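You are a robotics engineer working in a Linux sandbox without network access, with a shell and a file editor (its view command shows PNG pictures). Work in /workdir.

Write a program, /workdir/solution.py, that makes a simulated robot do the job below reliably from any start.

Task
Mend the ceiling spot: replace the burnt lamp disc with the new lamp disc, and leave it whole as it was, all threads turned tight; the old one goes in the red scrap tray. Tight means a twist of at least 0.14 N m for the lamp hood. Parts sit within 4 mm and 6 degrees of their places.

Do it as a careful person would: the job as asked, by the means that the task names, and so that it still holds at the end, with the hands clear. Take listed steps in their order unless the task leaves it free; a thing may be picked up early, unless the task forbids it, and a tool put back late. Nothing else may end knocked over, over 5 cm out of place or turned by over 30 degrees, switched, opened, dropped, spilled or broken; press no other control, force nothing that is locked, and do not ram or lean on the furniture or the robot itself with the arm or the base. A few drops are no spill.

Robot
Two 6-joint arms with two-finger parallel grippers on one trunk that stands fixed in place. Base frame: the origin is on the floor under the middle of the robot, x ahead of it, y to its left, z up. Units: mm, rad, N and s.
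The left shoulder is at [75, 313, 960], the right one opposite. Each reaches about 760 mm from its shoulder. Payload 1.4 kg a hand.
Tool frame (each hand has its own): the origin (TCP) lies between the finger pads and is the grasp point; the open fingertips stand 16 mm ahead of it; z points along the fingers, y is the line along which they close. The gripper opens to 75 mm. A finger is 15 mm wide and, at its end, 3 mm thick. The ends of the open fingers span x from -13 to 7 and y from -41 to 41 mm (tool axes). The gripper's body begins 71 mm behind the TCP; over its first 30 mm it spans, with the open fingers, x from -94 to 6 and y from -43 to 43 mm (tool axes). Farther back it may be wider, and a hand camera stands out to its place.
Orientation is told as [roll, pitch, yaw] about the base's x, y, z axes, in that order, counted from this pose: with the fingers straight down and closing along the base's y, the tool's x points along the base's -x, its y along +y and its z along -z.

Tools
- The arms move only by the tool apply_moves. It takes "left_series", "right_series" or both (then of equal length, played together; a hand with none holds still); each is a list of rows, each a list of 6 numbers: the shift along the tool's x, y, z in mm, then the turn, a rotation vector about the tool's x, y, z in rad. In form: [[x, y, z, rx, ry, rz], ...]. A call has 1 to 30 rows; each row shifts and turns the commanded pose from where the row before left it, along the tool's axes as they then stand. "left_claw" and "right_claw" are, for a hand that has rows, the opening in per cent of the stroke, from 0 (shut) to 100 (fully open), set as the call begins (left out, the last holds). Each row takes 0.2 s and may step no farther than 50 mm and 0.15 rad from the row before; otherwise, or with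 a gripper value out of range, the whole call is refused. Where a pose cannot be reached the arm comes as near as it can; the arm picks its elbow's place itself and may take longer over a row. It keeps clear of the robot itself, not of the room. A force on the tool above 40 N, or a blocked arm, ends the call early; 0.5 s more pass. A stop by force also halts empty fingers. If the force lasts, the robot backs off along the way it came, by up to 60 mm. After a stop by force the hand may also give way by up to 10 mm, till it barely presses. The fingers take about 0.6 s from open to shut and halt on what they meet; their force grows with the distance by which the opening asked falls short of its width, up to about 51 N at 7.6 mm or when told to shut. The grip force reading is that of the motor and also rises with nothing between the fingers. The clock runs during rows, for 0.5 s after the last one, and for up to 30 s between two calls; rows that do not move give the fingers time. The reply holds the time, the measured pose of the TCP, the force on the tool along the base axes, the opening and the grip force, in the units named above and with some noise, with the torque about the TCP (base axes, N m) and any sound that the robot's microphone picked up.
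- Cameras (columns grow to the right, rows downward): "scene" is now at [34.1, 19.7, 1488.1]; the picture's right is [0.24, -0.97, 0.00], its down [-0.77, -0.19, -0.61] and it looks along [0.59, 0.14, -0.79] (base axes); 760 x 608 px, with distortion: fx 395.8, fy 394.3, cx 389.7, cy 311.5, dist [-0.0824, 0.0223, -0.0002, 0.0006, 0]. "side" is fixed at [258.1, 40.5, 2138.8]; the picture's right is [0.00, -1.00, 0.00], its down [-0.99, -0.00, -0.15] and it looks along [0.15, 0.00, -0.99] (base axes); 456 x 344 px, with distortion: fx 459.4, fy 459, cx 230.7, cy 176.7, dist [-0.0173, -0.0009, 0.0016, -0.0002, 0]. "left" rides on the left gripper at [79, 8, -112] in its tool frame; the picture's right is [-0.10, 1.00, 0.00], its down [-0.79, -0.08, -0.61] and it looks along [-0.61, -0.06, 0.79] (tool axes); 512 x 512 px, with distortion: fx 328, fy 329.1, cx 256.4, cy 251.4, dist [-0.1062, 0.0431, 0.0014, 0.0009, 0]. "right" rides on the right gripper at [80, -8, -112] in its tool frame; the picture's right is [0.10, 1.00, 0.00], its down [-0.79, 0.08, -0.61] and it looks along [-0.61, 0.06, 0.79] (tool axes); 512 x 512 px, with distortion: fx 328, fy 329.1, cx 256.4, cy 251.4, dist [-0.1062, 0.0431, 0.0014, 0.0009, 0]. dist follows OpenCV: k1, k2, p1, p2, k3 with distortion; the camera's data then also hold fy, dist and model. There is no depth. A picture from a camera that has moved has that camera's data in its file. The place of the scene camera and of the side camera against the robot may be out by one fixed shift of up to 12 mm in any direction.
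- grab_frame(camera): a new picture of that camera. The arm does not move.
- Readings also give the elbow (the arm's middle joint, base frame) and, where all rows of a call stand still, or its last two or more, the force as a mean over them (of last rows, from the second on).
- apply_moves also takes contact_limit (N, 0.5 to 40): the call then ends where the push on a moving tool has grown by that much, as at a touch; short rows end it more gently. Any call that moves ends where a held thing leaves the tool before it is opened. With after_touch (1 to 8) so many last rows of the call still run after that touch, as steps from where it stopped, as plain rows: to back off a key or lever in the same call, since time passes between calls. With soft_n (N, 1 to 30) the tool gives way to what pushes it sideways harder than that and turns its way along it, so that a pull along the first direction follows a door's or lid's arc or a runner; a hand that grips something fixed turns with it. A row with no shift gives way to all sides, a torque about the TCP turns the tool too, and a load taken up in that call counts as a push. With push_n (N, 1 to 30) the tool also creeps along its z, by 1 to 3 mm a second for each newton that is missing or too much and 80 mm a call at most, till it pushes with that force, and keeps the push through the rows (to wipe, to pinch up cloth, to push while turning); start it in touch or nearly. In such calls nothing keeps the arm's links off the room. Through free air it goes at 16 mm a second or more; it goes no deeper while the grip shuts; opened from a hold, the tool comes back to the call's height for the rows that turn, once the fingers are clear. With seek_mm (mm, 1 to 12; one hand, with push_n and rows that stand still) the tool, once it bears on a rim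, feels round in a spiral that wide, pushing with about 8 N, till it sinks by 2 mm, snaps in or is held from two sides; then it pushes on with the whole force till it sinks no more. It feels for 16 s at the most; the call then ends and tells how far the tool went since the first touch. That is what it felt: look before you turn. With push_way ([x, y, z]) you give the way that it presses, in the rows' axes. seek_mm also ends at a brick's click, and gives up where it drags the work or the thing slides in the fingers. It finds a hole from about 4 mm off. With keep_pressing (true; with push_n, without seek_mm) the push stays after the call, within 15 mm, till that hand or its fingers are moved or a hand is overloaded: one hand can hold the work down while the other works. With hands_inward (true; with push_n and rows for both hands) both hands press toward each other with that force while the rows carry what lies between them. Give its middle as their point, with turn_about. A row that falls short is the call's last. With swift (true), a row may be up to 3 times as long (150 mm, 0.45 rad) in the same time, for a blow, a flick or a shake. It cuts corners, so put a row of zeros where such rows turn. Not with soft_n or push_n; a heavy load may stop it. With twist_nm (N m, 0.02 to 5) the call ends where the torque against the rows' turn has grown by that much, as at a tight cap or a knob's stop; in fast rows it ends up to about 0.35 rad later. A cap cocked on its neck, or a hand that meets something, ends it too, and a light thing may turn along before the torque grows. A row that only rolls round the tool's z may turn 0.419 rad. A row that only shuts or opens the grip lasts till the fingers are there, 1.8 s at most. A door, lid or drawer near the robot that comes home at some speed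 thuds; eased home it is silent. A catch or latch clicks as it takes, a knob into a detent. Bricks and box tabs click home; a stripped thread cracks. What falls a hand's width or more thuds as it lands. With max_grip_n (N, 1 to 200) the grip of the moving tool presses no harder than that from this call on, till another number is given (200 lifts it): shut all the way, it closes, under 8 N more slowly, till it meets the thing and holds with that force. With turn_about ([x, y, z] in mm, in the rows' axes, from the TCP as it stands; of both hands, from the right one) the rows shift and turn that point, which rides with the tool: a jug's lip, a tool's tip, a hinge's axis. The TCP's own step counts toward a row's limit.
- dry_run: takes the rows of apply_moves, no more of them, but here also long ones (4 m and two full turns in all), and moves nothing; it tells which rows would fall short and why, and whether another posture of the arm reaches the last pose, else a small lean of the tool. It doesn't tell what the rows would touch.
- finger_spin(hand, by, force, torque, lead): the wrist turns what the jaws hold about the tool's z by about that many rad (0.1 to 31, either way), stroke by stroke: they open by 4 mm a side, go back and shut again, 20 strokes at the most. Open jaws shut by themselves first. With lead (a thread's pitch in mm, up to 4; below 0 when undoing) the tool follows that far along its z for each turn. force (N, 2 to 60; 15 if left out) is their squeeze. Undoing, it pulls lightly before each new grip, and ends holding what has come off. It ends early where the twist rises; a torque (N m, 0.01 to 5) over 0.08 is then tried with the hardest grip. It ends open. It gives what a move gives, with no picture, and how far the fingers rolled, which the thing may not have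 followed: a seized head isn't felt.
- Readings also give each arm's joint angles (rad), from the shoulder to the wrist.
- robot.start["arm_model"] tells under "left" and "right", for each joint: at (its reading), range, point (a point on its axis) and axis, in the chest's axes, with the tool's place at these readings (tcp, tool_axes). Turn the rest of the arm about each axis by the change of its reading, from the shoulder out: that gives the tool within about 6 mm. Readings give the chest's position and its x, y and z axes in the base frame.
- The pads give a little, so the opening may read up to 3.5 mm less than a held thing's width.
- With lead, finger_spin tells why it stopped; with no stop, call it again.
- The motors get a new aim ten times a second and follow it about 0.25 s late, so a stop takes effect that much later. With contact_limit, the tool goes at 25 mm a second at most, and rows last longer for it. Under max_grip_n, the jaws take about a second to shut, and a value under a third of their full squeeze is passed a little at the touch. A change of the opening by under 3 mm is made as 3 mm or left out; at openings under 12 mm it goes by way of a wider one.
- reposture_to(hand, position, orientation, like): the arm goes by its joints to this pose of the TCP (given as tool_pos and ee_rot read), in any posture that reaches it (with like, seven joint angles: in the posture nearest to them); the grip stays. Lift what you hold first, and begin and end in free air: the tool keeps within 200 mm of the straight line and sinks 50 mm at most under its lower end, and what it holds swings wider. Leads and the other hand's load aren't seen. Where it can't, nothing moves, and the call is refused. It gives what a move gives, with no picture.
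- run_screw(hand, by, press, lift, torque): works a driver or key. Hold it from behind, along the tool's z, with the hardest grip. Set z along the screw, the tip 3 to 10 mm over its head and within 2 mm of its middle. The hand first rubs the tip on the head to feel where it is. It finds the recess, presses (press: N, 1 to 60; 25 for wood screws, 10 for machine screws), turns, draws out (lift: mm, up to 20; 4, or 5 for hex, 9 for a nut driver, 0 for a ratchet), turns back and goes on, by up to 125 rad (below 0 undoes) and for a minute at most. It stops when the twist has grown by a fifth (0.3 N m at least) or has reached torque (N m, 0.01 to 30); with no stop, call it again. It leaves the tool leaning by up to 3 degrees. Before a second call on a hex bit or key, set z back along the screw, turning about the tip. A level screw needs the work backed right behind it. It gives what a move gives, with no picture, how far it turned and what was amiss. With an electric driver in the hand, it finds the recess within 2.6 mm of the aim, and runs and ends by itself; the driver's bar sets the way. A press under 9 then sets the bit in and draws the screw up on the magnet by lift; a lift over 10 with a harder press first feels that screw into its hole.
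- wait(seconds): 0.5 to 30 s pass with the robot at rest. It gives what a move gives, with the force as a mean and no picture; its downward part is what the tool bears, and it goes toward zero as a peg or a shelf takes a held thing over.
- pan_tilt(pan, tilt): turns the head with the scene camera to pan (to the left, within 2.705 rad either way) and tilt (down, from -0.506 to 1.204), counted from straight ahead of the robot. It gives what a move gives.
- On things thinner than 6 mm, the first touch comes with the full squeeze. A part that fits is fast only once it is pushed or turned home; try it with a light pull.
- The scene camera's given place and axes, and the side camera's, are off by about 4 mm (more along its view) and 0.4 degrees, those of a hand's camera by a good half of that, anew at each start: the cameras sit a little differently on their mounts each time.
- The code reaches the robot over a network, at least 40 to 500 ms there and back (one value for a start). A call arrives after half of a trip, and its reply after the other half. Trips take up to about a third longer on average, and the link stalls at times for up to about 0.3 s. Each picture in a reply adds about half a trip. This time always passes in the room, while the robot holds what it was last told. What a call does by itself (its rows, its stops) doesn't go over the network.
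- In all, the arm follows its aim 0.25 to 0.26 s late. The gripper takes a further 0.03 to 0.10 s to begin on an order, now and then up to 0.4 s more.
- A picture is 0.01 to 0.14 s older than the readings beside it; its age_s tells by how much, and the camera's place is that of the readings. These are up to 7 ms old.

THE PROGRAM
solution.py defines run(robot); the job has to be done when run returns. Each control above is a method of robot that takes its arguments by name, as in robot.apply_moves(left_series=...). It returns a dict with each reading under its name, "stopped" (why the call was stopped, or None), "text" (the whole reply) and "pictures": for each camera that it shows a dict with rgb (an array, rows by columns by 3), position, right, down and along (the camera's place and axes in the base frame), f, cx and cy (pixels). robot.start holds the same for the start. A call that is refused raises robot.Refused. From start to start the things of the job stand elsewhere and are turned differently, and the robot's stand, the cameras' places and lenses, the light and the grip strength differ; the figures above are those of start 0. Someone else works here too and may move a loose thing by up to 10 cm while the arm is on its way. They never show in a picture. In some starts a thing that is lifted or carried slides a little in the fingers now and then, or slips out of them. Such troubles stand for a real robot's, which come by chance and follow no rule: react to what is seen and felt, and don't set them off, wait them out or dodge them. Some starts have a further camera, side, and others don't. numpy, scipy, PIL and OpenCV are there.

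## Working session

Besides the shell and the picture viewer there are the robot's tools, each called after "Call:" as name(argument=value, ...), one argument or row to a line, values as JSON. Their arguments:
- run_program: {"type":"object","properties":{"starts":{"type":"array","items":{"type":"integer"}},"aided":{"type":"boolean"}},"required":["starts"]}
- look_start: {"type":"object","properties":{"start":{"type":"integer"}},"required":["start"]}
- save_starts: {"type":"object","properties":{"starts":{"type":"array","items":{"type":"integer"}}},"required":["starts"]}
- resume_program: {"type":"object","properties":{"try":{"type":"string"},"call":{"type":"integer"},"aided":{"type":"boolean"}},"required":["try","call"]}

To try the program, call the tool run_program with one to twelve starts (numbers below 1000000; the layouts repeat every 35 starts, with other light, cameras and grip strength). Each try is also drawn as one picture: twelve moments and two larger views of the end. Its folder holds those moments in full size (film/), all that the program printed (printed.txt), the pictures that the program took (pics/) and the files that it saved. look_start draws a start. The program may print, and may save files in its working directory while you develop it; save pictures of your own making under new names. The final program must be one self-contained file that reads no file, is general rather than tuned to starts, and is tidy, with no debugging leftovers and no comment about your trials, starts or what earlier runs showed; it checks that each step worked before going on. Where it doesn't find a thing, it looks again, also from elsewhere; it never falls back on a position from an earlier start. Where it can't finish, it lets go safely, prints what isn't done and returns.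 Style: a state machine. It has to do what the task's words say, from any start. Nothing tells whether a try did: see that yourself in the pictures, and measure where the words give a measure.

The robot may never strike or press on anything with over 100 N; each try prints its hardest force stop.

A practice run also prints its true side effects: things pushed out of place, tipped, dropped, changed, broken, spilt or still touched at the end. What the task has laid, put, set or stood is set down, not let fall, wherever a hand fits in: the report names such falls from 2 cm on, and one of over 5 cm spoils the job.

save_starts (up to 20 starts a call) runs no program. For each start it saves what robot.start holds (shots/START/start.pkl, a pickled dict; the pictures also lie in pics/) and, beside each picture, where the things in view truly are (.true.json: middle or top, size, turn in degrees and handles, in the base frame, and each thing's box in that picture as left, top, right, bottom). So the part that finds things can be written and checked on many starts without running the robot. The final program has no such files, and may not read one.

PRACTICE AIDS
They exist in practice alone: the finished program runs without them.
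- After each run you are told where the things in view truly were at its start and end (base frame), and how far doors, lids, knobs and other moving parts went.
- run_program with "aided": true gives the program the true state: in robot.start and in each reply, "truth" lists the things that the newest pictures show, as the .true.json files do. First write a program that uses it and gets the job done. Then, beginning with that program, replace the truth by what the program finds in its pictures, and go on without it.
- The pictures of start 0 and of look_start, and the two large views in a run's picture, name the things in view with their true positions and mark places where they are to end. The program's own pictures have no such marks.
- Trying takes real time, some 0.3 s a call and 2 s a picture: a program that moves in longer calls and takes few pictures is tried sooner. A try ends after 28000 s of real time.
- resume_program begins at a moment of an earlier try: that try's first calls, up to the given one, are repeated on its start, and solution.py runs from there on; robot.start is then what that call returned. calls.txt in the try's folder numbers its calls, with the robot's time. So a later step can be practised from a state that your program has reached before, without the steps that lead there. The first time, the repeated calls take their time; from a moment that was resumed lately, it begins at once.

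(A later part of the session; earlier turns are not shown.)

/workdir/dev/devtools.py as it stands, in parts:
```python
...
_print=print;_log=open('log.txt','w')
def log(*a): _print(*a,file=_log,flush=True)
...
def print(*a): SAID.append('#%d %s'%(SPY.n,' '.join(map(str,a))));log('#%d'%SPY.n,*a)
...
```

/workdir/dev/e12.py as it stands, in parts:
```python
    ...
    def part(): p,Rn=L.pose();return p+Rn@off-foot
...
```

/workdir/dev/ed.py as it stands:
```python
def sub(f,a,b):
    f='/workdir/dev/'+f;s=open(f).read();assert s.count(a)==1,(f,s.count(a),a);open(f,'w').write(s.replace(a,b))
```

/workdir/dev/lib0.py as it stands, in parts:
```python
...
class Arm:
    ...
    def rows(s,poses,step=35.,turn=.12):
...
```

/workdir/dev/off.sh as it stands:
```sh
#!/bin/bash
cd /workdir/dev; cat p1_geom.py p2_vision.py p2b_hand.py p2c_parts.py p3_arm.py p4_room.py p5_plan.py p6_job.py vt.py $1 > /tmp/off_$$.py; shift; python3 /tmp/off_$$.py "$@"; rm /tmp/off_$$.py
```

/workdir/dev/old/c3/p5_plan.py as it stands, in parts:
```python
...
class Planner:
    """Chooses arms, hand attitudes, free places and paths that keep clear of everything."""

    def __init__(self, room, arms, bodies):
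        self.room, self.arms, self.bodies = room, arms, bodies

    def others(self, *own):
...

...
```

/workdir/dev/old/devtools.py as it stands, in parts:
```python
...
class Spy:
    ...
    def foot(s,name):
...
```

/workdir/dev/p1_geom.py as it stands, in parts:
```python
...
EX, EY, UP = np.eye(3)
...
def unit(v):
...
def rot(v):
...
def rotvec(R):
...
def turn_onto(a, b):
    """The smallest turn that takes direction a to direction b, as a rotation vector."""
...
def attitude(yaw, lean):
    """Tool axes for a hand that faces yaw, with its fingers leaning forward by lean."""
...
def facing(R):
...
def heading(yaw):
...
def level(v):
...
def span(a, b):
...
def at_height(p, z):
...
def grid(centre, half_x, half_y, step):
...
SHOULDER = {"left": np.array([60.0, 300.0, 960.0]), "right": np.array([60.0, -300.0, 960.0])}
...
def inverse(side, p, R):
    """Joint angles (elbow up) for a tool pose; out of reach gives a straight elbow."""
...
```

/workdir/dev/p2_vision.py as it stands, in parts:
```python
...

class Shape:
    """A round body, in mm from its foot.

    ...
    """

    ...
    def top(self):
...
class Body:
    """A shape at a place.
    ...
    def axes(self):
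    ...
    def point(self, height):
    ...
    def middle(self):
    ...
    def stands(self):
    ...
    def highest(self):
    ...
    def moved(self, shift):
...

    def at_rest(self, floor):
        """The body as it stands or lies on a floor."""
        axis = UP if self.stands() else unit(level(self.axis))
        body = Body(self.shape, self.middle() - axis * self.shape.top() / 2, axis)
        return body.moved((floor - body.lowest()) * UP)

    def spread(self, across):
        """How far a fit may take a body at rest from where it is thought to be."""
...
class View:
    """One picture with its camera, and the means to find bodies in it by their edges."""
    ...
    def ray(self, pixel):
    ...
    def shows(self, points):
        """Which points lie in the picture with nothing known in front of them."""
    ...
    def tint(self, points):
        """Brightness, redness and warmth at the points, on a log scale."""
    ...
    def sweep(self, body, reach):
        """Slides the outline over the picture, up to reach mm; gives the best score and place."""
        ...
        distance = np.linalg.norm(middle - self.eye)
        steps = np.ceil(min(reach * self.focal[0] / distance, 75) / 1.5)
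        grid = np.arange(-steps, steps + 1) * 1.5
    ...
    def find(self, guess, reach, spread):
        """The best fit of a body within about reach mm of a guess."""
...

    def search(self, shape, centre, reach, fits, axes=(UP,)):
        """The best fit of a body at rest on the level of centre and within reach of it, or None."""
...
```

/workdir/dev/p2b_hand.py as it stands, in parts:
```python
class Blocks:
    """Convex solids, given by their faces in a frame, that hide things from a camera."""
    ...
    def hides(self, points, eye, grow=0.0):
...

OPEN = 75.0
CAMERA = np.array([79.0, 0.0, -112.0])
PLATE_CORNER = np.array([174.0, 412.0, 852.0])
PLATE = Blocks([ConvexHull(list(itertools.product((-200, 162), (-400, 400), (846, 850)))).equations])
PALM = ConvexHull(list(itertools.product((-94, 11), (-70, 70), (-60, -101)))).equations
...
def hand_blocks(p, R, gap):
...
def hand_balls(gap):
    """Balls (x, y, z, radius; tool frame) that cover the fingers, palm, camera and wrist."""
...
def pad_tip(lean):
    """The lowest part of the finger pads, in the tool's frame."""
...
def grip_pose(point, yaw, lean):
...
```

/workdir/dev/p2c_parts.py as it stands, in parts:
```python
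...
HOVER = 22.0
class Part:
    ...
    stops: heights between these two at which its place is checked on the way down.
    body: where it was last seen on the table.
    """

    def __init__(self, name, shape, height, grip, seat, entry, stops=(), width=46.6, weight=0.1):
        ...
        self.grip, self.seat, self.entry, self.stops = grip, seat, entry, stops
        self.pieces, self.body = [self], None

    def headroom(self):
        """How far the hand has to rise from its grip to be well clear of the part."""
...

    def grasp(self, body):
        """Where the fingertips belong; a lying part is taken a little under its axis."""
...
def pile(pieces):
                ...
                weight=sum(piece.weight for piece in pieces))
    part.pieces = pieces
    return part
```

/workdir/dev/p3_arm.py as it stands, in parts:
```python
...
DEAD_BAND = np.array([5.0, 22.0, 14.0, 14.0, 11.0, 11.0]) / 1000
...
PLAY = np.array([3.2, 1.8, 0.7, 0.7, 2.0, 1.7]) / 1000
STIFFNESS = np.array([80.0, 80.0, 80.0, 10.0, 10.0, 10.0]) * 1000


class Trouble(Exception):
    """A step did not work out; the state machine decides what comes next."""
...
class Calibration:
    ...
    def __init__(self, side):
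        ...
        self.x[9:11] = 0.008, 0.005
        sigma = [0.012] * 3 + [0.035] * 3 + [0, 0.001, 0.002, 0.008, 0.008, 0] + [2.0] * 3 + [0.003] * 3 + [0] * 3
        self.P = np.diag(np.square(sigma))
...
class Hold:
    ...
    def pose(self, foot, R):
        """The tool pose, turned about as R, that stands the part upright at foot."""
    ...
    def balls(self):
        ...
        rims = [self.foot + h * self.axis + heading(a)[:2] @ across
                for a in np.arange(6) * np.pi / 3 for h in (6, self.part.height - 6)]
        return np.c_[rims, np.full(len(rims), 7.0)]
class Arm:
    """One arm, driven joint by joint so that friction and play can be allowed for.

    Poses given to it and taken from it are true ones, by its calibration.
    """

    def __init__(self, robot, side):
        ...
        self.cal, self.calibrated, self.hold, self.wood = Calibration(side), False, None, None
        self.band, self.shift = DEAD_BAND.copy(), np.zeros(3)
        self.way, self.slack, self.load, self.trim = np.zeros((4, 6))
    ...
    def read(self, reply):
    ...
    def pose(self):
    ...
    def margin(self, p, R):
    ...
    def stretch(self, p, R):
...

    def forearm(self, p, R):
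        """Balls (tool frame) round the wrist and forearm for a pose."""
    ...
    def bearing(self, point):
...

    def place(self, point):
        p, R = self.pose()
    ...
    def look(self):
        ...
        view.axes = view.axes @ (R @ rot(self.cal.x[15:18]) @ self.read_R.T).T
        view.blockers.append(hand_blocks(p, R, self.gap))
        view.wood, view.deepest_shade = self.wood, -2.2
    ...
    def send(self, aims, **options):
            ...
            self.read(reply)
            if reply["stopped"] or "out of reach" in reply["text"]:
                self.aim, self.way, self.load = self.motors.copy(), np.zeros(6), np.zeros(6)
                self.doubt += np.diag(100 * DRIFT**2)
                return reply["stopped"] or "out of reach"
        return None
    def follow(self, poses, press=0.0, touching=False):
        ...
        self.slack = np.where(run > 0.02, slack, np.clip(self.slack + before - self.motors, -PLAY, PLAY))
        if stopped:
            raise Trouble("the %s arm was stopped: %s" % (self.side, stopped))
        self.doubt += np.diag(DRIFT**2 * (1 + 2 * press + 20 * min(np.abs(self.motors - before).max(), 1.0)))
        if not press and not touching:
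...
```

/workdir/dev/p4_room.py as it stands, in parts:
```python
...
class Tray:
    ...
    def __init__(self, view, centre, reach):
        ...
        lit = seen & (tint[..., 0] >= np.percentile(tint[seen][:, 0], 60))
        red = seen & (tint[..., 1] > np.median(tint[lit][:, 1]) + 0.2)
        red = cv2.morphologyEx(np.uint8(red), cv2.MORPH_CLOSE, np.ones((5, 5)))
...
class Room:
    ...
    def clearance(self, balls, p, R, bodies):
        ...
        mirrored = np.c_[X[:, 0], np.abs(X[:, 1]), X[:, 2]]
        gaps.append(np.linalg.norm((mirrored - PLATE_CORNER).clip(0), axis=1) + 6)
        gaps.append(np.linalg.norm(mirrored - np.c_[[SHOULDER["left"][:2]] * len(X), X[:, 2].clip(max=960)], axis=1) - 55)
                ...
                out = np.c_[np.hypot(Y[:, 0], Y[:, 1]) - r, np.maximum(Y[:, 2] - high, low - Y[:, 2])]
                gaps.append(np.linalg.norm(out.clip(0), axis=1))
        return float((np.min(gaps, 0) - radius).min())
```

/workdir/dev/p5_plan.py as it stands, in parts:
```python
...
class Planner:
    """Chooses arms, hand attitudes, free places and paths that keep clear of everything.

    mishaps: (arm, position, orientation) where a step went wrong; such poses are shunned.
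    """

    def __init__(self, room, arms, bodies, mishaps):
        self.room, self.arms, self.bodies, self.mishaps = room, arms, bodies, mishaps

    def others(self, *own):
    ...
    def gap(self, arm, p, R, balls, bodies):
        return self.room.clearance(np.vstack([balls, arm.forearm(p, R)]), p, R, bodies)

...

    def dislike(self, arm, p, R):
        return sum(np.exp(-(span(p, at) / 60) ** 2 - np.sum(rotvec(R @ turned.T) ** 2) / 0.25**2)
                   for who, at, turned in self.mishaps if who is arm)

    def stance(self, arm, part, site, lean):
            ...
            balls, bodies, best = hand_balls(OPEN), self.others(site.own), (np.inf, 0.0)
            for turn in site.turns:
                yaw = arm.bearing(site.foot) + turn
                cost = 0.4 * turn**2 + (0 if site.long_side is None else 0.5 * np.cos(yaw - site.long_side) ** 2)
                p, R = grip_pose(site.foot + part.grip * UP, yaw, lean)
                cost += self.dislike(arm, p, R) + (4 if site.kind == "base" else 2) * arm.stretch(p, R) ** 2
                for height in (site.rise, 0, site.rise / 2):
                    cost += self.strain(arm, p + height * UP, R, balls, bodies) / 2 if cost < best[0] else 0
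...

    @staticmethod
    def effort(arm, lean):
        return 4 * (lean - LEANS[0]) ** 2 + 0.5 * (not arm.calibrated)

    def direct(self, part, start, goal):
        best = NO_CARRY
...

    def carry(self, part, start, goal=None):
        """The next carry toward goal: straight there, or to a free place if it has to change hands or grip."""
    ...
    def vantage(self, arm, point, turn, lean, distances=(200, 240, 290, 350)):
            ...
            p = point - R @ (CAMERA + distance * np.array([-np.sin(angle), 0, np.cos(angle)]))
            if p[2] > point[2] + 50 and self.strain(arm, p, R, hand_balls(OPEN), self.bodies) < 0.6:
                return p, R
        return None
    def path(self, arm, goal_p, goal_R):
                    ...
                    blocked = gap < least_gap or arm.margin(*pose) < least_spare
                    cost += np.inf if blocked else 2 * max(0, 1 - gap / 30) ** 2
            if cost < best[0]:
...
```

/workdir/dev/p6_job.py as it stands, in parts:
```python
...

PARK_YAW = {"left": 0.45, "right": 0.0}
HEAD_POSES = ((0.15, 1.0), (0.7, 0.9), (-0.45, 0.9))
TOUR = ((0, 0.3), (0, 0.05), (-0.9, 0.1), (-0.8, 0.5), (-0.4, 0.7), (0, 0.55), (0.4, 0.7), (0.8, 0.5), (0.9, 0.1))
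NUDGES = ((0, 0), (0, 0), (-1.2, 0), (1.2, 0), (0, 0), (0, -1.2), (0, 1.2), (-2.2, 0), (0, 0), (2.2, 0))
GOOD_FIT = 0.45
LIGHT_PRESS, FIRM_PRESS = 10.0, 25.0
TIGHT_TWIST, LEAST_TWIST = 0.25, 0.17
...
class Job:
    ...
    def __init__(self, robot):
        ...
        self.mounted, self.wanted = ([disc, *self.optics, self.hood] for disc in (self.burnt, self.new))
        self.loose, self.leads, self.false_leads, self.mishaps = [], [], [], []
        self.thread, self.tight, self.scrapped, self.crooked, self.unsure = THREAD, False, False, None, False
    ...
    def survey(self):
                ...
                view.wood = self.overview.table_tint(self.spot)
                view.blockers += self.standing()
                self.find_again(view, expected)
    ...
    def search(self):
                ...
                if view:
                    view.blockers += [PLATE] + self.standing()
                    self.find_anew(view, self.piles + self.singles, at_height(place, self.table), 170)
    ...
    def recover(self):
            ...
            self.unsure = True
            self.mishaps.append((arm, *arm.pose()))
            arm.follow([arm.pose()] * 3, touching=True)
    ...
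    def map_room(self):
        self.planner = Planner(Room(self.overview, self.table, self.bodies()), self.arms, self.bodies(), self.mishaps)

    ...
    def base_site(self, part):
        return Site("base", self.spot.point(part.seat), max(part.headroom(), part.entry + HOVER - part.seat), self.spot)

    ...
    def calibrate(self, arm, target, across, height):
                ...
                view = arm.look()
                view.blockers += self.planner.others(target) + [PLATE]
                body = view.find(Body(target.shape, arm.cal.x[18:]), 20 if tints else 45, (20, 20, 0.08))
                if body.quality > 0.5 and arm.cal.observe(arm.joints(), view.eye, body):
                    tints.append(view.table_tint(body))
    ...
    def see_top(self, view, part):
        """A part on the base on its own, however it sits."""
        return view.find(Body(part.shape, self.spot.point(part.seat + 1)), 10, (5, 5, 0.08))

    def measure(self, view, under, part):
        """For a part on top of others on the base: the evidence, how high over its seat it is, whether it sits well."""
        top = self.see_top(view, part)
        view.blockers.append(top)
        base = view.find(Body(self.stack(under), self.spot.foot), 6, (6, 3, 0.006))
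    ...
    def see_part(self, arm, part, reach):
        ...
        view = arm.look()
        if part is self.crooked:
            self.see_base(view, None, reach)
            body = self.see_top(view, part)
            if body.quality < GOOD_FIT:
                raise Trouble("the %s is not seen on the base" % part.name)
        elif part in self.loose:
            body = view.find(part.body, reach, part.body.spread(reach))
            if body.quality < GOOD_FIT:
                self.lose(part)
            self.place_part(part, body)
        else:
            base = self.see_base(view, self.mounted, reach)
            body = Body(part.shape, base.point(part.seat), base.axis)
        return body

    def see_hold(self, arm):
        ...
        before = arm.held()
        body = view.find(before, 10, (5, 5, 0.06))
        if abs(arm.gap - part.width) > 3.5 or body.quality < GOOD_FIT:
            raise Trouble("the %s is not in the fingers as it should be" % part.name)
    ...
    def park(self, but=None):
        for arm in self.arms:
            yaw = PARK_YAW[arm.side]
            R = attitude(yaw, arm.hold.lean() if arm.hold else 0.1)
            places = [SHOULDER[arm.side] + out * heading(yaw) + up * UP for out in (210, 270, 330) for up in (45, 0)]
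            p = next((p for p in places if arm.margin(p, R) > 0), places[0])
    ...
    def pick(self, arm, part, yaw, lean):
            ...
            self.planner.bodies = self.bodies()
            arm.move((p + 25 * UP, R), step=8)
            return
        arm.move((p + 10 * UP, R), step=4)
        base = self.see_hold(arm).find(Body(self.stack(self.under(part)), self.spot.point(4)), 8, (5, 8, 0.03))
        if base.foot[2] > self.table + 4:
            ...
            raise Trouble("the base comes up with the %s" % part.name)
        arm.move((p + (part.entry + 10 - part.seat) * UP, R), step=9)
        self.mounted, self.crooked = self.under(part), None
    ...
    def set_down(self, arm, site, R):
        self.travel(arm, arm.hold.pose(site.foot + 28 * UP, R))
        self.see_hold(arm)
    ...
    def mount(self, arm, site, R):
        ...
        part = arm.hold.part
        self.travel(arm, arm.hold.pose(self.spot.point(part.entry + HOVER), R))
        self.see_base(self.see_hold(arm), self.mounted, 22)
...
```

```bash
cd /workdir/dev; cp -r p*.py old/ 2>/dev/null; mkdir -p old/c5; cp p*.py devtools.py old/c5/; cat > t36.py <<'E'
import re,json
for r in sorted(glob.glob('/workdir/runs/0[23]*')):
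    if not glob.glob(r+'/log.txt'):continue
    for l in open(r+'/log.txt'):
        m=re.search(r'tray__init__ (\d+) .*?B\[(.*?)\].*q([\d.]+).*yaw (-?\d+)',l)
        if m and glob.glob(r+'/v%03d.pkl'%int(m.group(1))):
            v=loadv(r+'/v%03d.pkl'%int(m.group(1)));c=np.array(m.group(2).split(),float)
            pts=grid(c+11*UP,110,110,2.);seen,tint=v.shows(pts),v.tint(pts);lit=seen&(tint[...,0]>=np.percentile(tint[seen][:,0],60));md=np.median(tint[lit][:,1])
            ins=Tray.inset(pts-c,np.radians(int(m.group(4))))
            print(r[-11:],m.group(1),'q',m.group(3),'md %.2f'%md,'in',np.percentile(tint[...,1][(ins>4)&seen]-md,[10,25,50,90]),'out',np.percentile(tint[...,1][(ins<-20)&seen]-md,[90,99]))
E
./off.sh t36.py
```

```text
/022_start1 143 q 0.10 md 0.21 in [-0.13 -0.05  0.25  0.76] out [0.46 0.85]
/023_start0 189 q 0.86 md 0.18 in [0.45 0.58 0.66 0.87] out [0.02 0.09]
/023_start1 149 q 0.66 md 0.20 in [-0.09  0.35  0.51  0.68] out [0.03 0.04]
/023_start2 152 q 0.78 md 0.16 in [0.27 0.61 0.68 0.8 ] out [0.02 0.04]
023_start30 152 q 0.66 md 0.14 in [0.07 0.41 0.62 0.71] out [0.02 0.04]
/024_start0 161 q 0.85 md 0.18 in [0.43 0.58 0.65 0.81] out [0.02 0.16]
024_start30 160 q 0.66 md 0.15 in [0.02 0.46 0.62 0.73] out [0.02 0.04]
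/025_start0 173 q 0.86 md 0.18 in [0.43 0.56 0.64 0.85] out [0.02 0.09]
/025_start2 148 q 0.84 md 0.17 in [0.56 0.62 0.7  0.83] out [0.03 0.09]
025_start30 141 q 0.61 md 0.14 in [-0.    0.36  0.62  0.7 ] out [0.02 0.04]
/028_start0 151 q 0.94 md 0.18 in [0.5  0.64 0.69 0.86] out [0.21 0.28]
/028_start2 157 q 0.88 md 0.17 in [0.47 0.59 0.71 0.82] out [0.03 0.12]
/028_start3 139 q 0.88 md 0.21 in [0.4  0.48 0.63 0.76] out [0.03 0.17]
028_start30 144 q 0.66 md 0.14 in [0.05 0.42 0.61 0.71] out [0.02 0.04]
/028_start4 203 q 0.97 md 0.19 in [0.53 0.65 0.7  0.93] out [0.19 0.31]
/028_start7 155 q 1.00 md 0.18 in [0.52 0.66 0.72 0.96] out [0.14 0.28]
/029_start0 216 q 0.92 md 0.18 in [0.43 0.62 0.68 0.81] out [0.15 0.25]
/029_start7 211 q 1.00 md 0.18 in [0.51 0.66 0.73 0.96] out [0.07 0.26]
032_start11 215 q 0.74 md 0.15 in [0.4  0.5  0.57 0.79] out [0.02 0.03]
/032_start2 157 q 0.88 md 0.17 in [0.47 0.58 0.71 0.8 ] out [0.03 0.12]
032_start30 139 q 0.66 md 0.14 in [0.06 0.43 0.62 0.71] out [0.02 0.04]
/032_start4 163 q 0.97 md 0.19 in [0.56 0.65 0.71 0.93] out [0.19 0.31]
/032_start8 139 q 0.74 md 0.18 in [0.33 0.52 0.62 0.76] out [0.03 0.04]
/032_start9 139 q 0.76 md 0.18 in [0.27 0.41 0.52 0.69] out [0.02 0.03]
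```

```bash
cd /workdir/dev; cat build.sh; cat > x_probe.py <<'E'

def plate_gap(balls,p,R):
    X,radius=p+balls[:,:3]@R.T,balls[:,3];m=np.c_[X[:,0],np.abs(X[:,1]),X[:,2]]
    return (np.linalg.norm((m-PLATE_CORNER).clip(0),axis=1)+6-radius).min()
def run(robot):
    rng=np.random.default_rng(1);arms=[Arm(robot,s) for s in SHOULDER];out=[]
    while len(out)<420:
        arm=arms[int(rng.random()<.2)];low=len(out)%3>0
        pt=np.array([rng.uniform(175,260),rng.uniform(-50,480),743. if low else rng.uniform(780,900)])
        if not low:pt[0]-=40
        lean,turn=rng.uniform(-.55,.6),rng.uniform(-1.6,1.6);p,R=grip_pose(pt,arm.bearing(pt)+turn,lean)
        g=plate_gap(hand_balls(OPEN),p,R)
        if arm.margin(p,R)<0 or not -6<g<35:continue
        a=(p+np.array([70,0,70]),R);rows=[];q,Q=arm.read_p,arm.read_R
        for n,N in ((at_height(a[0],max(a[0][2],960)),R),a,(p+np.array([50,0,15]),R),(p,R)):
            rows.append(np.r_[Q.T@(n-q),rotvec(Q.T@N)].tolist());q,Q=n,N
        try:t=robot.dry_run(**{arm.side+'_series':rows})['text']
        except robot.Refused as e:t='REFUSED %s'%e
        out.append((arm.side,p,R,lean,turn,g,t))
    pickle.dump(out,open('probe.pkl','wb'));_print(out[0][-1])
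E
./build.sh x_probe.py
```

```text
#!/bin/bash
# build.sh [final]
cd /workdir/dev; P="p1_geom.py p2_vision.py p2b_hand.py p2c_parts.py p3_arm.py p4_room.py p5_plan.py p6_job.py"
if [ "$1" = final ]; then cat $P > ../solution.py; else cat $P devtools.py $1 > ../solution.py; fi; python3 -m py_compile ../solution.py
```

Call:
run_program(
  starts=[5],
  aided=true,
)

```text
start 5: the program ran to its end; ended at 128 s after 420 calls; force stops 0; side effects: none; picture: runs/033_start5/film.png
truly, at the start (base frame, mm): spot lamp base middle [408.0, 230.0, 769.0], turned -86.0 degrees; new lamp disc middle [196.0, 158.0, 749.0], turned -41.0 degrees; frosted lens middle [408.0, 230.0, 830.0], turned -86.0 degrees; louvre middle [408.0, 230.0, 841.0], turned -86.0 degrees; lamp hood middle [408.0, 230.0, 817.0], turned -86.0 degrees; red scrap tray top [509.0, -42.0, 744.0], turned -45.0 degrees; leaflet middle [490.0, 399.0, 873.0], turned -44.0 degrees; scrap tray middle [509.0, -42.0, 751.0], turned -45.0 degrees; press top middle [127.0, 636.0, 750.0], turned -45.0 degrees; vent cap middle [-21.0, 530.0, 748.0], turned -45.0 degrees
truly, at the end (base frame, mm): spot lamp base middle [408.0, 230.0, 769.0], turned -86.0 degrees; new lamp disc middle [196.0, 158.0, 749.0], turned -41.0 degrees; frosted lens middle [408.0, 230.0, 830.0], turned -86.0 degrees; louvre middle [408.0, 230.0, 841.0], turned -86.0 degrees; lamp hood middle [408.0, 230.0, 817.0], turned -86.0 degrees; red scrap tray top [509.0, -42.0, 744.0], turned -45.0 degrees; leaflet middle [490.0, 399.0, 873.0], turned -44.0 degrees; scrap tray middle [509.0, -42.0, 751.0], turned -45.0 degrees; press top middle [127.0, 636.0, 750.0], turned -45.0 degrees; vent cap middle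 [-21.0, 530.0, 748.0], turned -45.0 degrees
left hand would fall short: row 1, 2, 3, 4 (row 1: the arm would meet the other arm; short by 86.0 mm and 0.611 rad; no clear posture reaches the last pose from here)
```

```bash
cd /workdir/dev; cat > t37.py <<'E'
import re,collections
O=pickle.load(open('/workdir/runs/033_start5/probe.pkl','rb'))
C=collections.Counter(re.sub(r'[\d.]+','#',re.sub(r'row [\d, ]+','row ',o[-1]))[:110] for o in O)
for k,n in C.most_common():print(n,k)
body=[o for o in O if "robot's body" in o[-1]];ok=[o for o in O if 'fall short' not in o[-1]]
for name,L in(('body',body),('ok',ok)):print(name,np.histogram([o[5] for o in L],np.arange(-6,37,3))[0])
for o in sorted(body,key=lambda o:-o[5])[:25]:print(o[0],o[1].round(),'lean %.2f turn %.2f yaw %.2f g %.0f'%(o[3],o[4],facing(o[2]),o[5]),o[-1][28:44],re.search('short by [\d.]+',o[-1]).group(0))
E
./off.sh t37.py
```

```text
165 every row is in reach
121 left hand would fall short: row (row : the arm would meet the other arm; short by # mm and # rad; no clear pos
73 left hand would fall short: row (row : the arm would meet the robot's body; short by # mm and # rad; no clear 
19 right hand would fall short: row (row : joint # at its end (# is at the shoulder); short by # mm and # rad; an
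16 left hand would fall short: row (row : joint # at its end (# is at the shoulder); short by # mm and # rad; ano
10 left hand would fall short: row (row : the arm would meet the other arm; short by # mm and # rad; another post
8 right hand would fall short: row (row : joint # at its end (# is at the shoulder); short by # mm and # rad; no
5 right hand would fall short: row (row : the arm would meet the robot's body; short by # mm and # rad; no clear
2 left hand would fall short: row (row : joint # at its end (# is at the shoulder); short by # mm and # rad; no 
1 right hand would fall short: row (row : the arm can't take that pose from this posture; short by # mm and # ra
body [28 21  6  5  2  2  2  3  1  4  2  1  1  0]
ok [ 6 11 12 23 17 10 12 16 16 11 14  8  5  4]
left [179. 288. 895.] lean 0.19 turn 0.53 yaw 0.44 g 33 row 4 (row 4: th short by 15.0
left [162. 249. 892.] lean 0.05 turn 1.37 yaw 0.91 g 30 row 4 (row 4: th short by 20.0
left [135. 288. 888.] lean 0.03 turn -1.19 yaw -1.36 g 26 row 3, 4 (row 3: short by 8.0
left [136. 282. 887.] lean -0.20 turn 1.54 yaw 1.30 g 25 row 4 (row 4: th short by 54.0
left [189. 458. 836.] lean 0.53 turn -0.38 yaw 0.49 g 24 row 4 (row 4: th short by 6.0
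left [188. 298. 885.] lean 0.36 turn -1.29 yaw -1.33 g 24 row 4 (row 4: th short by 6.0
left [178. 469. 867.] lean -0.09 turn -1.49 yaw -0.53 g 23 row 4 (row 4: th short by 6.0
left [201. 196. 885.] lean 0.18 turn -0.11 yaw -0.75 g 23 row 4 (row 4: th short by 5.0
left [208. 443. 759.] lean -0.07 turn 1.05 yaw 1.83 g 19 row 4 (row 4: th short by 20.0
left [227. 443. 759.] lean -0.36 turn 1.39 yaw 2.09 g 17 row 4 (row 4: th short by 3.0
left [136. 214. 878.] lean -0.39 turn -1.03 yaw -1.86 g 16 row 4 (row 4: th short by 8.0
left [157. 417. 802.] lean -0.41 turn 0.33 yaw 1.21 g 16 row 4 (row 4: th short by 52.0
left [195. 345. 876.] lean 0.32 turn 0.23 yaw 0.56 g 15 row 4 (row 4: th short by 52.0
left [184. 474. 758.] lean 0.35 turn 0.82 yaw 1.78 g 15 row 4 (row 4: th short by 33.0
left [149. 372. 873.] lean -0.44 turn 0.77 yaw 1.44 g 12 row 4 (row 4: th short by 13.0
left [186. 411. 759.] lean -0.16 turn 0.47 yaw 1.19 g 12 row 4 (row 4: th short by 31.0
left [159. 466. 836.] lean -0.25 turn -1.09 yaw -0.06 g 8 row 4 (row 4: th short by 19.0
left [246. 474. 758.] lean 0.11 turn -0.28 yaw 0.47 g 7 row 4 (row 4: th short by 10.0
left [240. 449. 758.] lean 0.56 turn -0.55 yaw 0.13 g 6 row 3, 4 (row 3: short by 44.0
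left [150. 240. 867.] lean -0.33 turn 0.72 yaw 0.12 g 5 row 4 (row 4: th short by 25.0
left [213. 437. 759.] lean -0.54 turn 1.57 yaw 2.29 g 5 row 4 (row 4: th short by 32.0
left [160. 281. 866.] lean 0.26 turn 1.52 yaw 1.36 g 4 row 4 (row 4: th short by 38.0
left [187. 459. 758.] lean 0.24 turn 1.07 yaw 1.98 g 4 row 4 (row 4: th short by 36.0
left [254. 202. 758.] lean 0.24 turn 1.39 yaw 0.93 g 3 row 4 (row 4: th short by 3.0
left [246. 370. 759.] lean -0.18 turn 1.55 yaw 1.91 g 2 row 4 (row 4: th short by 7.0/tmp/off_6303.py:1877: SyntaxWarning: invalid escape sequence '\d'
  for o in sorted(body,key=lambda o:-o[5])[:25]:print(o[0],o[1].round(),'lean %.2f turn %.2f yaw %.2f g %.0f'%(o[3],o[4],facing(o[2]),o[5]),o[-1][28:44],re.search('short by [\d.]+',o[-1]).group(0))
```

```bash
cd /workdir/dev; cat > t37.py <<'E'
import re
O=pickle.load(open('/workdir/runs/033_start5/probe.pkl','rb'))
D=[(o,"robot's body" in o[-1]) for o in O if "robot's body" in o[-1] or 'fall short' not in o[-1]]
B=hand_balls(OPEN);X=np.array([o[1]+B[:,:3]@o[2].T for o,_ in D]);X[...,1]=abs(X[...,1]);Y=np.array([y for _,y in D])
def gap(t):
    a=(np.linalg.norm((X-t[:3]).clip(0),axis=2)-B[:,3]).min(1)
    b=(np.hypot(np.hypot(X[...,0]-t[3],X[...,1]-300).clip(t[4])-t[4],(X[...,2]-t[5]).clip(0))-B[:,3]).min(1)
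    return np.minimum(a,b)
def loss(t):
    g=gap(t);return np.logaddexp(0,np.where(Y,g,-g)/2).clip(max=6).sum()
from scipy.optimize import minimize
best=min((minimize(loss,[174,y,852,x,r,z],method='Nelder-Mead',options=dict(maxfev=1500)) for y in(412,440) for x,r in((60,75),(80,70),(40,100)) for z in(900,960)),key=lambda r:r.fun)
t=best.x;print(t,best.fun);g=gap(t)
for name,m in(('body',Y),('ok',~Y)):print(name,np.histogram(g[m].clip(-14,20),np.arange(-15,22,3))[0])
for k in np.argsort(-np.where(Y,g,-g))[:10]:o=D[k][0];print(Y[k],o[0],o[1].round(),'lean %.2f turn %.2f yaw %.2f g %.0f'%(o[3],o[4],facing(o[2]),g[k]),inverse(o[0],o[1],o[2]))
E
./off.sh t37.py
```

```text
[159.44 430.79 849.38   9.18 106.09 997.3 ] 38.99595236238513
body [24 12 19  7  8  6  0  1  1  0  0  0]
ok [ 0  0  0  2  5 11 15 13 25 21 15 58]
True left [254. 202. 758.] lean 0.24 turn 1.39 yaw 0.93 g 11 [-0.45  0.23  2.59  0.28 -0.23 -1.38]
True left [149. 372. 873.] lean -0.44 turn 0.77 yaw 1.44 g 8 [ 1.05  0.07  2.39  1.1   0.16 -0.35]
False left [219. 397. 758.] lean 0.05 turn -0.34 yaw 0.20 g -4 [0.49 0.25 2.59 0.26 0.02 0.29]
False left [216. 468. 758.] lean 0.43 turn -1.12 yaw -0.31 g -4 [0.94 0.22 2.62 0.16 0.41 1.23]
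False left [235. 171. 758.] lean 0.03 turn 0.77 yaw 0.14 g -3 [-0.53  0.33  2.47  0.32 -0.02 -0.66]
True left [227. 443. 759.] lean -0.36 turn 1.39 yaw 2.09 g 3 [ 1.1   0.51  2.35  0.48  0.3  -0.96]
True left [224. 383. 758.] lean 0.59 turn 1.53 yaw 2.03 g 3 [ 0.17  0.25  2.64  0.44 -0.56 -1.91]
True left [178. 469. 867.] lean -0.09 turn -1.49 yaw -0.53 g 2 [ 0.69 -0.08  2.39  0.86 -0.08  1.22]
False left [245. 407. 758.] lean 0.46 turn -0.97 yaw -0.46 g -2 [0.67 0.16 2.73 0.05 0.41 1.09]
True left [225. 364. 758.] lean 0.55 turn 1.36 yaw 1.76 g 2 [ 0.09  0.16  2.74  0.3  -0.55 -1.69]
```

```bash
cd /workdir/dev; grep -h "find .* calibrate" ../runs/032_*/log.txt ../runs/028_*/log.txt | sed -E 's/.* (r[0-9]+) .*q([0-9.]+).*/\1 \2/' | sort | awk '{a[$1]=a[$1]" "$2} END{for(k in a)print k,a[k]}'; cat > t38.py <<'E'
import json
d=json.load(open('/workdir/runs/032_start10/pics/145_scene.json'));d['rgb']=np.zeros((608,760,3),np.uint8);v=View(d)
for px in((147,417),(69,588),(415,461)):
    r=v.ray(px);print(v.eye+r*(850-v.eye[2])/r[2])
E
./off.sh t38.py; cat x_resume.py x_single.py
```

```text
r20  0.40 0.40 0.41 0.41 0.43 0.44 0.47 0.48 0.48 0.49 0.52 0.53 0.53 0.55 0.56 0.59 0.68 0.70 0.70 0.71 0.71 0.72 0.72 0.72 0.73 0.73 0.73 0.73 0.73 0.74 0.74 0.74 0.74 0.74 0.74 0.74 0.74 0.74 0.74 0.74 0.74 0.74 0.75 0.75 0.75 0.75 0.75 0.76 0.76 0.76 0.76 0.76 0.76 0.76 0.76 0.77 0.77 0.77 0.77 0.77 0.77 0.77 0.77 0.77 0.77 0.78 0.78 0.78 0.78 0.78 0.79 0.79 0.79 0.79 0.79 0.79 0.79 0.79 0.79 0.79 0.79 0.79 0.80 0.80 0.80 0.80 0.80 0.80 0.80 0.80 0.81 0.81 0.81 0.81 0.81 0.81 0.81 0.81 0.81 0.82 0.82 0.82 0.82 0.82 0.82 0.82 0.82 0.82 0.82 0.82 0.82 0.82 0.82 0.82 0.82 0.82 0.82 0.83 0.83 0.83 0.83 0.83 0.83 0.83 0.83 0.83 0.83 0.84 0.84 0.84 0.84 0.84 0.84 0.84 0.84 0.85 0.85 0.85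 0.85 0.85 0.85 0.85 0.85 0.85 0.86 0.86 0.86 0.86 0.86 0.86 0.86 0.86 0.86 0.86 0.87 0.87 0.87 0.87 0.87 0.87 0.87 0.87 0.87 0.87 0.87 0.88 0.88 0.88 0.88 0.88 0.88 0.88 0.88 0.88 0.88 0.89 0.89 0.89 0.89 0.90 0.90 0.90 0.91 0.91 0.91 0.92 0.93
r45  0.48 0.52 0.53 0.56 0.73 0.75 0.76 0.78 0.78 0.78 0.80 0.80 0.80 0.81 0.82 0.82 0.83 0.83 0.84 0.84 0.84 0.84 0.84 0.84 0.85 0.86
[166.16 433.26 850.  ]
[-77.29 434.82 850.  ]
[167.86  -6.55 850.  ]


def _resume(self):
    j=pickle.load(open(RESUME,'rb'));rb=self.robot
    for k in 'table scene_shift thread tight scrapped'.split():setattr(self,k,getattr(j,k))
    mine={p.name:p for p in self.singles+self.piles}
    self.mounted=[mine[p.name] for p in j.mounted];self.set_thread(j.thread)
    for a,b in zip(self.arms,j.arms):
        a.cal.__dict__.update(b.cal.__dict__);a.calibrated,a.wood,a.shift,a.band=b.calibrated,b.wood,b.shift,b.band
    self.place_spot(j.spot.foot,True)
    for p in j.loose:self.place_part(mine[p.name],Body(p.shape,p.body.foot,p.body.axis))
    self.leads=list(j.leads);self.unsure=j.unsure
    _jrun(self)
_jrun=Job.run;Job.run=_resume


def _take_single(self):
    part=self.crooked or self.mounted[-1]
    self.carry(part, self.tray_site() if part is self.burnt else None)
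    if part in self.optics:
        for turn,lean in ((0,.3),(.8,.5),(-.8,.1),(0,.7)):
            arm=min((a for a in self.arms if a.calibrated),key=lambda a:span(a.pose()[0],part.body.foot))
            pose=self.planner.vantage(arm,part.body.point(10),turn,lean,(200,260))
            if pose:self.travel(arm,pose);arm.look()
    return self.survey
_take_single.__name__='take_off';Job.take_off=_take_single;state('take_off')
```

```bash
cd /workdir/dev; cat > e15.py <<'E'
from ed import sub
# tray
sub('p4_room.py','np.median(tint[lit][:, 1]) + 0.2)','np.median(tint[lit][:, 1]) + 0.33)')
# plate
sub('p2b_hand.py','''PLATE_CORNER = np.array([174.0, 412.0, 852.0])
PLATE = Blocks([ConvexHull(list(itertools.product((-200, 162), (-400, 400), (846, 850)))).equations])''',
'''PLATE_CORNER = np.array([168.0, 436.0, 850.0])
PLATE = Blocks([ConvexHull(list(itertools.product((-200, 162), (-432, 432), (846, 850)))).equations])''')
sub('p4_room.py','.clip(0), axis=1) + 6)','.clip(0), axis=1))')
sub('p3_arm.py','view.blockers.append(hand_blocks(p, R, self.gap))','view.blockers += [hand_blocks(p, R, self.gap), PLATE]')
sub('p6_job.py','view.blockers += [PLATE] + self.standing()','view.blockers += self.standing()')
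sub('p6_job.py','view.blockers += self.planner.others(target) + [PLATE]','view.blockers += self.planner.others(target)')
# tilted search
sub('p2_vision.py','''    def at_rest(self, floor):''','''    def turned(self, turn):
        """The body turned about its middle by a rotation vector."""
        axis = rot(turn) @ self.axis
        return Body(self.shape, self.middle() - axis * self.shape.top() / 2, axis)

    def at_rest(self, floor):''')
sub('p2_vision.py','''        axis = UP if self.stands() else unit(level(self.axis))
        body = Body(self.shape, self.middle() - axis * self.shape.top() / 2, axis)
''','''        body = self.turned(turn_onto(self.axis, UP if self.stands() else unit(level(self.axis))))
''')
sub('p2_vision.py','distance, 75) / 1.5)','distance, 100) / 1.5)')
sub('p2_vision.py','''    def search(self, shape''','''    def find_tilted(self, guess, reach, spread, tilt):
        """As find, but where that fails, also for a body that is tilted from the guess by up to tilt."""
        fits = [self.find(guess, min(reach, 22), spread)]
        if fits[0].quality < SURE_FIT:
            turns = [t for t in grid(np.zeros(3), 300, 300, 100).reshape(-1, 3) / 1000 if np.linalg.norm(t) < tilt]
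            starts = sorted((self.sweep(guess.turned(t @ guess.axes()), reach) for t in turns), key=lambda s: -s[0])
            fits += [self.find(start, 16, spread) for _, start in starts[:3]]
        return max(fits, key=lambda b: b.quality)

    def search(self, shape''')
sub('p2_vision.py','''class Shape:''','''GOOD_FIT, SURE_FIT = 0.45, 0.63


class Shape:''')
sub('p6_job.py','GOOD_FIT = 0.45\n','')
sub('p6_job.py','''body = view.find(Body(target.shape, arm.cal.x[18:]), 20 if tints else 45, (20, 20, 0.08))
                if body.quality > 0.5 and''','''body = view.find_tilted(Body(target.shape, arm.cal.x[18:]), 30 if tints else 60, (20, 20, 0.08), 0.15)
                if body.quality > SURE_FIT and''')
sub('p3_arm.py','[0.035] * 3','[0.045] * 3')
sub('p6_job.py','''        return view.find(Body(part.shape, self.spot.point(part.seat + 1)), 10, (5, 5, 0.08))''',
'''        view.blockers.append(self.spot_below(part)) if False else None
        return view.find_tilted(Body(part.shape, self.spot.point(part.seat + 1)), 16, (5, 5, 0.08), 0.32)''')
sub('p6_job.py','''        view.blockers.append(self.spot_below(part)) if False else None\n''','')
# slides in the fingers
sub('p2c_parts.py','''    body: where it was last seen on the table.
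''','''    slide: how far it may slide down in the fingers before it falls.
    body: where it was last seen.
''')
sub('p2c_parts.py','''        self.pieces, self.body = [self], None
''','''        self.pieces, self.slide, self.body = [self], height - grip, None
''')
sub('p2c_parts.py','''    def grasp(self, body):''','''    def hover(self):
        """How high over things the part is carried."""
        return self.slide + 12

    def grasp(self, body):''')
sub('p2c_parts.py','    part.pieces = pieces\n','    part.pieces, part.slide = pieces, first.slide\n')
sub('p3_arm.py','for h in (6, self.part.height - 6)]','for h in (6 - self.part.slide, self.part.height - 6)]')
sub('p6_job.py','max(part.headroom(), part.entry + HOVER - part.seat), self.spot)','max(part.headroom(), part.entry + part.hover() - part.seat), self.spot)')
sub('p6_job.py','''        body = view.find(before, 10, (5, 5, 0.06))
        if abs(arm.gap''','''        body = view.find_tilted(before, part.slide + 4, (5, 5, 0.06), 0.22)
        if abs(arm.gap''')
sub('p6_job.py','arm.move((p + 25 * UP, R), step=8)','arm.move((p + part.hover() * UP, R), step=9)')
sub('p6_job.py','''        arm.move((p + 10 * UP, R), step=4)
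        base =''','''        if part is self.crooked:
            self.unsure = True
            arm.move(arm.hold.pose(at_height(self.spot.foot, arm.held().foot[2] + 4), R), step=2, turn=0.03, touching=True)
            p, R = arm.pose()
        arm.move((p + 10 * UP, R), step=4)
        base =''')
sub('p6_job.py','arm.move((p + (part.entry + 10 - part.seat) * UP, R), step=9)','arm.move((p + (part.entry + part.hover() - part.seat) * UP, R), step=9)')
sub('p6_job.py','arm.hold.pose(site.foot + 28 * UP, R))','arm.hold.pose(site.foot + arm.hold.part.hover() * UP, R))')
sub('p6_job.py','self.travel(arm, arm.hold.pose(self.spot.point(part.entry + HOVER), R))','self.travel(arm, arm.hold.pose(self.spot.point(part.entry + part.hover()), R))')
E
python3 e15.py; grep -n "def approach" -A22 p6_job.py | head -5
```

```text
522:    def approach(self, arm, part, yaw, lean):
523-        """Brings the open fingers down round a part."""
524-        body = part.body if part in self.loose else Body(part.shape, self.spot.point(part.seat))
525-        self.enlist(arm, body if part in self.loose and body.stands() else self.spot)
526-        if arm.gap < OPEN - 3:
```

```bash
cd /workdir/dev; cat > e16.py <<'E'
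from ed import sub
import re
s=open('p2_vision.py').read();a=s.index('    def find_tilted');b=s.index('    def search(self, shape')
s=s[:a]+'''    def find_widely(self, guess, reach, spread, tilt, slide=0):
        """As find; where that fails, also tries the body tilted by up to tilt and slid down by up to slide."""
        near = self.find(guess, reach, spread)
        if near.quality > SURE_FIT:
            return near
        lower, reach = guess.moved(-slide / 2 * guess.axis), reach + (slide + tilt * guess.shape.top()) / 2
        turns = [t for t in grid(np.zeros(3), 300, 300, 100).reshape(-1, 3) / 1000 if np.linalg.norm(t) < tilt]
        starts = sorted((self.sweep(lower.turned(t @ guess.axes()), reach) for t in turns), key=lambda s: -s[0])
        far = max((self.find(start, 16, spread) for _, start in starts[:3]), key=lambda b: b.quality)
        return far if far.quality > near.quality + 0.08 else near

'''+s[b:]
open('p2_vision.py','w').write(s)
sub('p6_job.py','view.find_tilted(Body(target.shape, arm.cal.x[18:]), 30 if tints else 60,','view.find_widely(Body(target.shape, arm.cal.x[18:]), 20 if tints else 55,')
sub('p6_job.py','view.find_tilted(Body(part.shape, self.spot.point(part.seat + 1)), 16,','view.find_widely(Body(part.shape, self.spot.point(part.seat + 1)), 10,')
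sub('p6_job.py','view.find_tilted(before, part.slide + 4, (5, 5, 0.06), 0.22)','view.find_widely(before, 10, (5, 5, 0.06), 0.22, part.slide)')
s=open('p6_job.py').read();a=s.index('    def approach(');b=s.index('    def carry(')
s=s[:a]+'''    def approach(self, arm, part, yaw, lean):
        """Brings the open fingers down round a part; along its axis if it sits crooked."""
        body = part.body if part in self.loose or part is self.crooked else Body(part.shape, self.spot.point(part.seat))
        self.enlist(arm, body if part in self.loose and body.stands() else self.spot)
        if arm.gap < OPEN - 3:
            arm.claw(OPEN)
        tip, bias = pad_tip(lean), np.zeros(3)

        def pose_over(body, height):
            way = body.axis if part is self.crooked else UP
            R = rot(turn_onto(UP, way)) @ attitude(yaw, lean)
            return part.grasp(body) + height * way - R @ tip, R

        depth = body.highest() - part.grasp(body)[2]
        self.travel(arm, pose_over(body, depth + HOVER + 2))
        body = self.see_part(arm, part, 22)
        arm.move(pose_over(body, depth + 7), pose_over(body, 9), step=9)
        for attempt in range(8):
            goal = part.grasp(self.see_part(arm, part, 8)) + 0.6 * UP
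            miss = arm.place(tip) - goal
            if abs(miss[2]) < (5 if part is self.hood else 1.7) and np.hypot(*miss[:2]) < 2.5:
                return
            if attempt > 1:
                bias = np.clip(bias - 0.6 * miss, -4, 4)
            if miss[2] < 1.7:
                arm.rise(10)
            arm.glide(tip, goal + bias)
        raise Trouble("the fingers do not settle round the %s" % part.name)

'''+s[b:]
open('p6_job.py','w').write(s)
sub('p6_job.py','''        top = self.see_top(view, part)
        view.blockers.append(top)''','''        top = part.body = self.see_top(view, part)
        view.blockers.append(top)''')
sub('p6_job.py','''            body = view.find(part.body, reach, part.body.spread(reach))
            if body.quality < GOOD_FIT:
                self.lose(part)
            self.place_part(part, body)
''','''            body = view.find(part.body, reach, part.body.spread(reach))
            if body.quality > GOOD_FIT:
                self.place_part(part, body)
            elif shown_share(view, part.body) > 0.35:
                self.lose(part)
            else:
                body = part.body
''')
# mishaps belong to the arm
sub('p3_arm.py','''    Poses given to it and taken from it are true ones, by its calibration.
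''','''    Poses given to it and taken from it are true ones, by its calibration.
    mishaps: poses where a step went wrong.
''')
sub('p3_arm.py','self.band, self.shift = DEAD_BAND.copy(), np.zeros(3)','self.band, self.shift, self.mishaps = DEAD_BAND.copy(), np.zeros(3), []')
sub('p3_arm.py','''    def forearm(self, p, R):''','''    def dislike(self, p, R):
        return sum(np.exp(-(np.linalg.norm(p - at) / 70) ** 2 - np.sum(rotvec(R @ turned.T) ** 2) / 0.25**2)
                   for at, turned in self.mishaps)

    def forearm(self, p, R):''')
sub('p3_arm.py','''        if stopped:
            raise Trouble("the %s arm was stopped: %s" % (self.side, stopped))
        self.doubt +=''','''        if stopped == OUT_OF_REACH:
            self.mishaps += 2 * [self.pose(), poses[-1]]
            passed = np.abs(np.array(aims) - self.motors).max(1).argmin()
            self.send(aims[:passed][::-1] + [before] * 2)
        if stopped:
            raise Trouble("the %s arm was stopped: %s" % (self.side, stopped))
        self.doubt +=''')
sub('p3_arm.py','''or "out of reach" in reply''','''or OUT_OF_REACH in reply''')
sub('p3_arm.py','''return reply["stopped"] or "out of reach"''','''return reply["stopped"] or OUT_OF_REACH''')
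sub('p3_arm.py','''10.0]) * 1000
''','''10.0]) * 1000
OUT_OF_REACH = "out of reach"
''')
sub('p6_job.py','self.loose, self.leads, self.false_leads, self.mishaps = [], [], [], []','self.loose, self.leads, self.false_leads = [], [], []')
sub('p6_job.py','self.mishaps.append((arm, *arm.pose()))','arm.mishaps.append(arm.pose())')
sub('p6_job.py','self.arms, self.bodies(), self.mishaps)','self.arms, self.bodies())')
sub('p5_plan.py','''    """Chooses arms, hand attitudes, free places and paths that keep clear of everything.

    mishaps: (arm, position, orientation) where a step went wrong; such poses are shunned.
    """

    def __init__(self, room, arms, bodies, mishaps):
        self.room, self.arms, self.bodies, self.mishaps = room, arms, bodies, mishaps
''','''    """Chooses arms, hand attitudes, free places and paths that keep clear of everything."""

    def __init__(self, room, arms, bodies):
        self.room, self.arms, self.bodies = room, arms, bodies
''')
sub('p5_plan.py','''        return self.room.clearance(np.vstack([balls, arm.forearm(p, R)]), p, R, bodies)''',
'''        parked = [Body(PARKED_HAND, other.rest(240)) for other in self.arms if other is not arm]
        return self.room.clearance(np.vstack([balls, arm.forearm(p, R)]), p, R, bodies + parked)''')
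sub('p5_plan.py','''    def dislike(self, arm, p, R):
        return sum(np.exp(-(span(p, at) / 60) ** 2 - np.sum(rotvec(R @ turned.T) ** 2) / 0.25**2)
                   for who, at, turned in self.mishaps if who is arm)
''','''    @staticmethod
    def hidden_share(p, R, points):
        """How much of some points the robot's plate hides from the hand's camera."""
        return PLATE.hides(points, p + R @ CAMERA, 4.0).mean()
''')
sub('p5_plan.py','''            for turn in site.turns:
                yaw = arm.bearing(site.foot) + turn
''','''            top = grid(site.foot + part.height * UP, 18, 18, 9).reshape(-1, 3)
            for turn in site.turns:
                yaw = arm.bearing(site.foot) + turn
''')
sub('p5_plan.py','''                cost += self.dislike(arm, p, R) + (4 if site.kind == "base" else 2) * arm.stretch(p, R) ** 2
''','''                cost += arm.dislike(p, R) + (4 if site.kind == "base" else 2) * arm.stretch(p, R) ** 2
                cost += 3 * self.hidden_share(p, R, top) ** 2 + 2 * self.hidden_share(p + site.rise * UP, R, top) ** 2
''')
sub('p5_plan.py','''            if p[2] > point[2] + 50 and self.strain(arm, p, R, hand_balls(OPEN), self.bodies) < 0.6:
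''','''            flaw = arm.dislike(p, R) + self.hidden_share(p, R, grid(point, 20, 20, 20).reshape(-1, 3))
            if p[2] > point[2] + 50 and flaw < 0.6 and self.strain(arm, p, R, hand_balls(OPEN), self.bodies) < 0.6:
''')
sub('p5_plan.py','cost += np.inf if blocked else 2 * max(0, 1 - gap / 30) ** 2','cost += np.inf if blocked else 2 * max(0, 1 - gap / 30) ** 2 + 0.2 * arm.dislike(*pose)')
sub('p3_arm.py','''    def place(self, point):''','''    def rest(self, out):
        """A point this far from the shoulder in the direction in which the arm is parked."""
        return SHOULDER[self.side] + out * heading(PARK_YAW[self.side])

    def place(self, point):''')
sub('p6_job.py','PARK_YAW = {"left": 0.45, "right": 0.0}\n','')
sub('p2b_hand.py','''OPEN = 75.0
''','''OPEN = 75.0
PARK_YAW = {"left": 0.45, "right": 0.0}
PARKED_HAND = Shape(solids=[(80, 15, 100), (115, 100, 340)])
''')
sub('p6_job.py','''            yaw = PARK_YAW[arm.side]
            R = attitude(yaw, arm.hold.lean() if arm.hold else 0.1)
            places = [SHOULDER[arm.side] + out * heading(yaw) + up * UP for''','''            R = attitude(PARK_YAW[arm.side], arm.hold.lean() if arm.hold else 0.1)
            places = [arm.rest(out) + up * UP for''')
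E
python3 e16.py; ./build.sh; ls t2*.py t3*.py; grep -l "Planner" t*.py; sed -n 1,60p t24.py
```

```text
t2.py
t20.py
t21.py
t22.py
t23.py
t24.py
t25.py
t26.py
t27.py
t28.py
t29.py
t3.py
t30.py
t31.py
t32.py
t33.py
t34.py
t35.py
t36.py
t37.py
t38.py
import pickle,sys,glob
np.set_printoptions(precision=2,suppress=True,linewidth=200)
E=[]
for f in sorted(glob.glob('../runs/024_start0/v*.pkl')):
    d=pickle.load(open(f,'rb'));p,R,g=d['hand'];E.append(R.T@(d['position']-p))
E=np.array(E);L=E[E[:,1]>0][10:];D=L-np.median(L,0);print(len(L),D.std(0),np.sort(np.linalg.norm(D,axis=1))[-25:])
```

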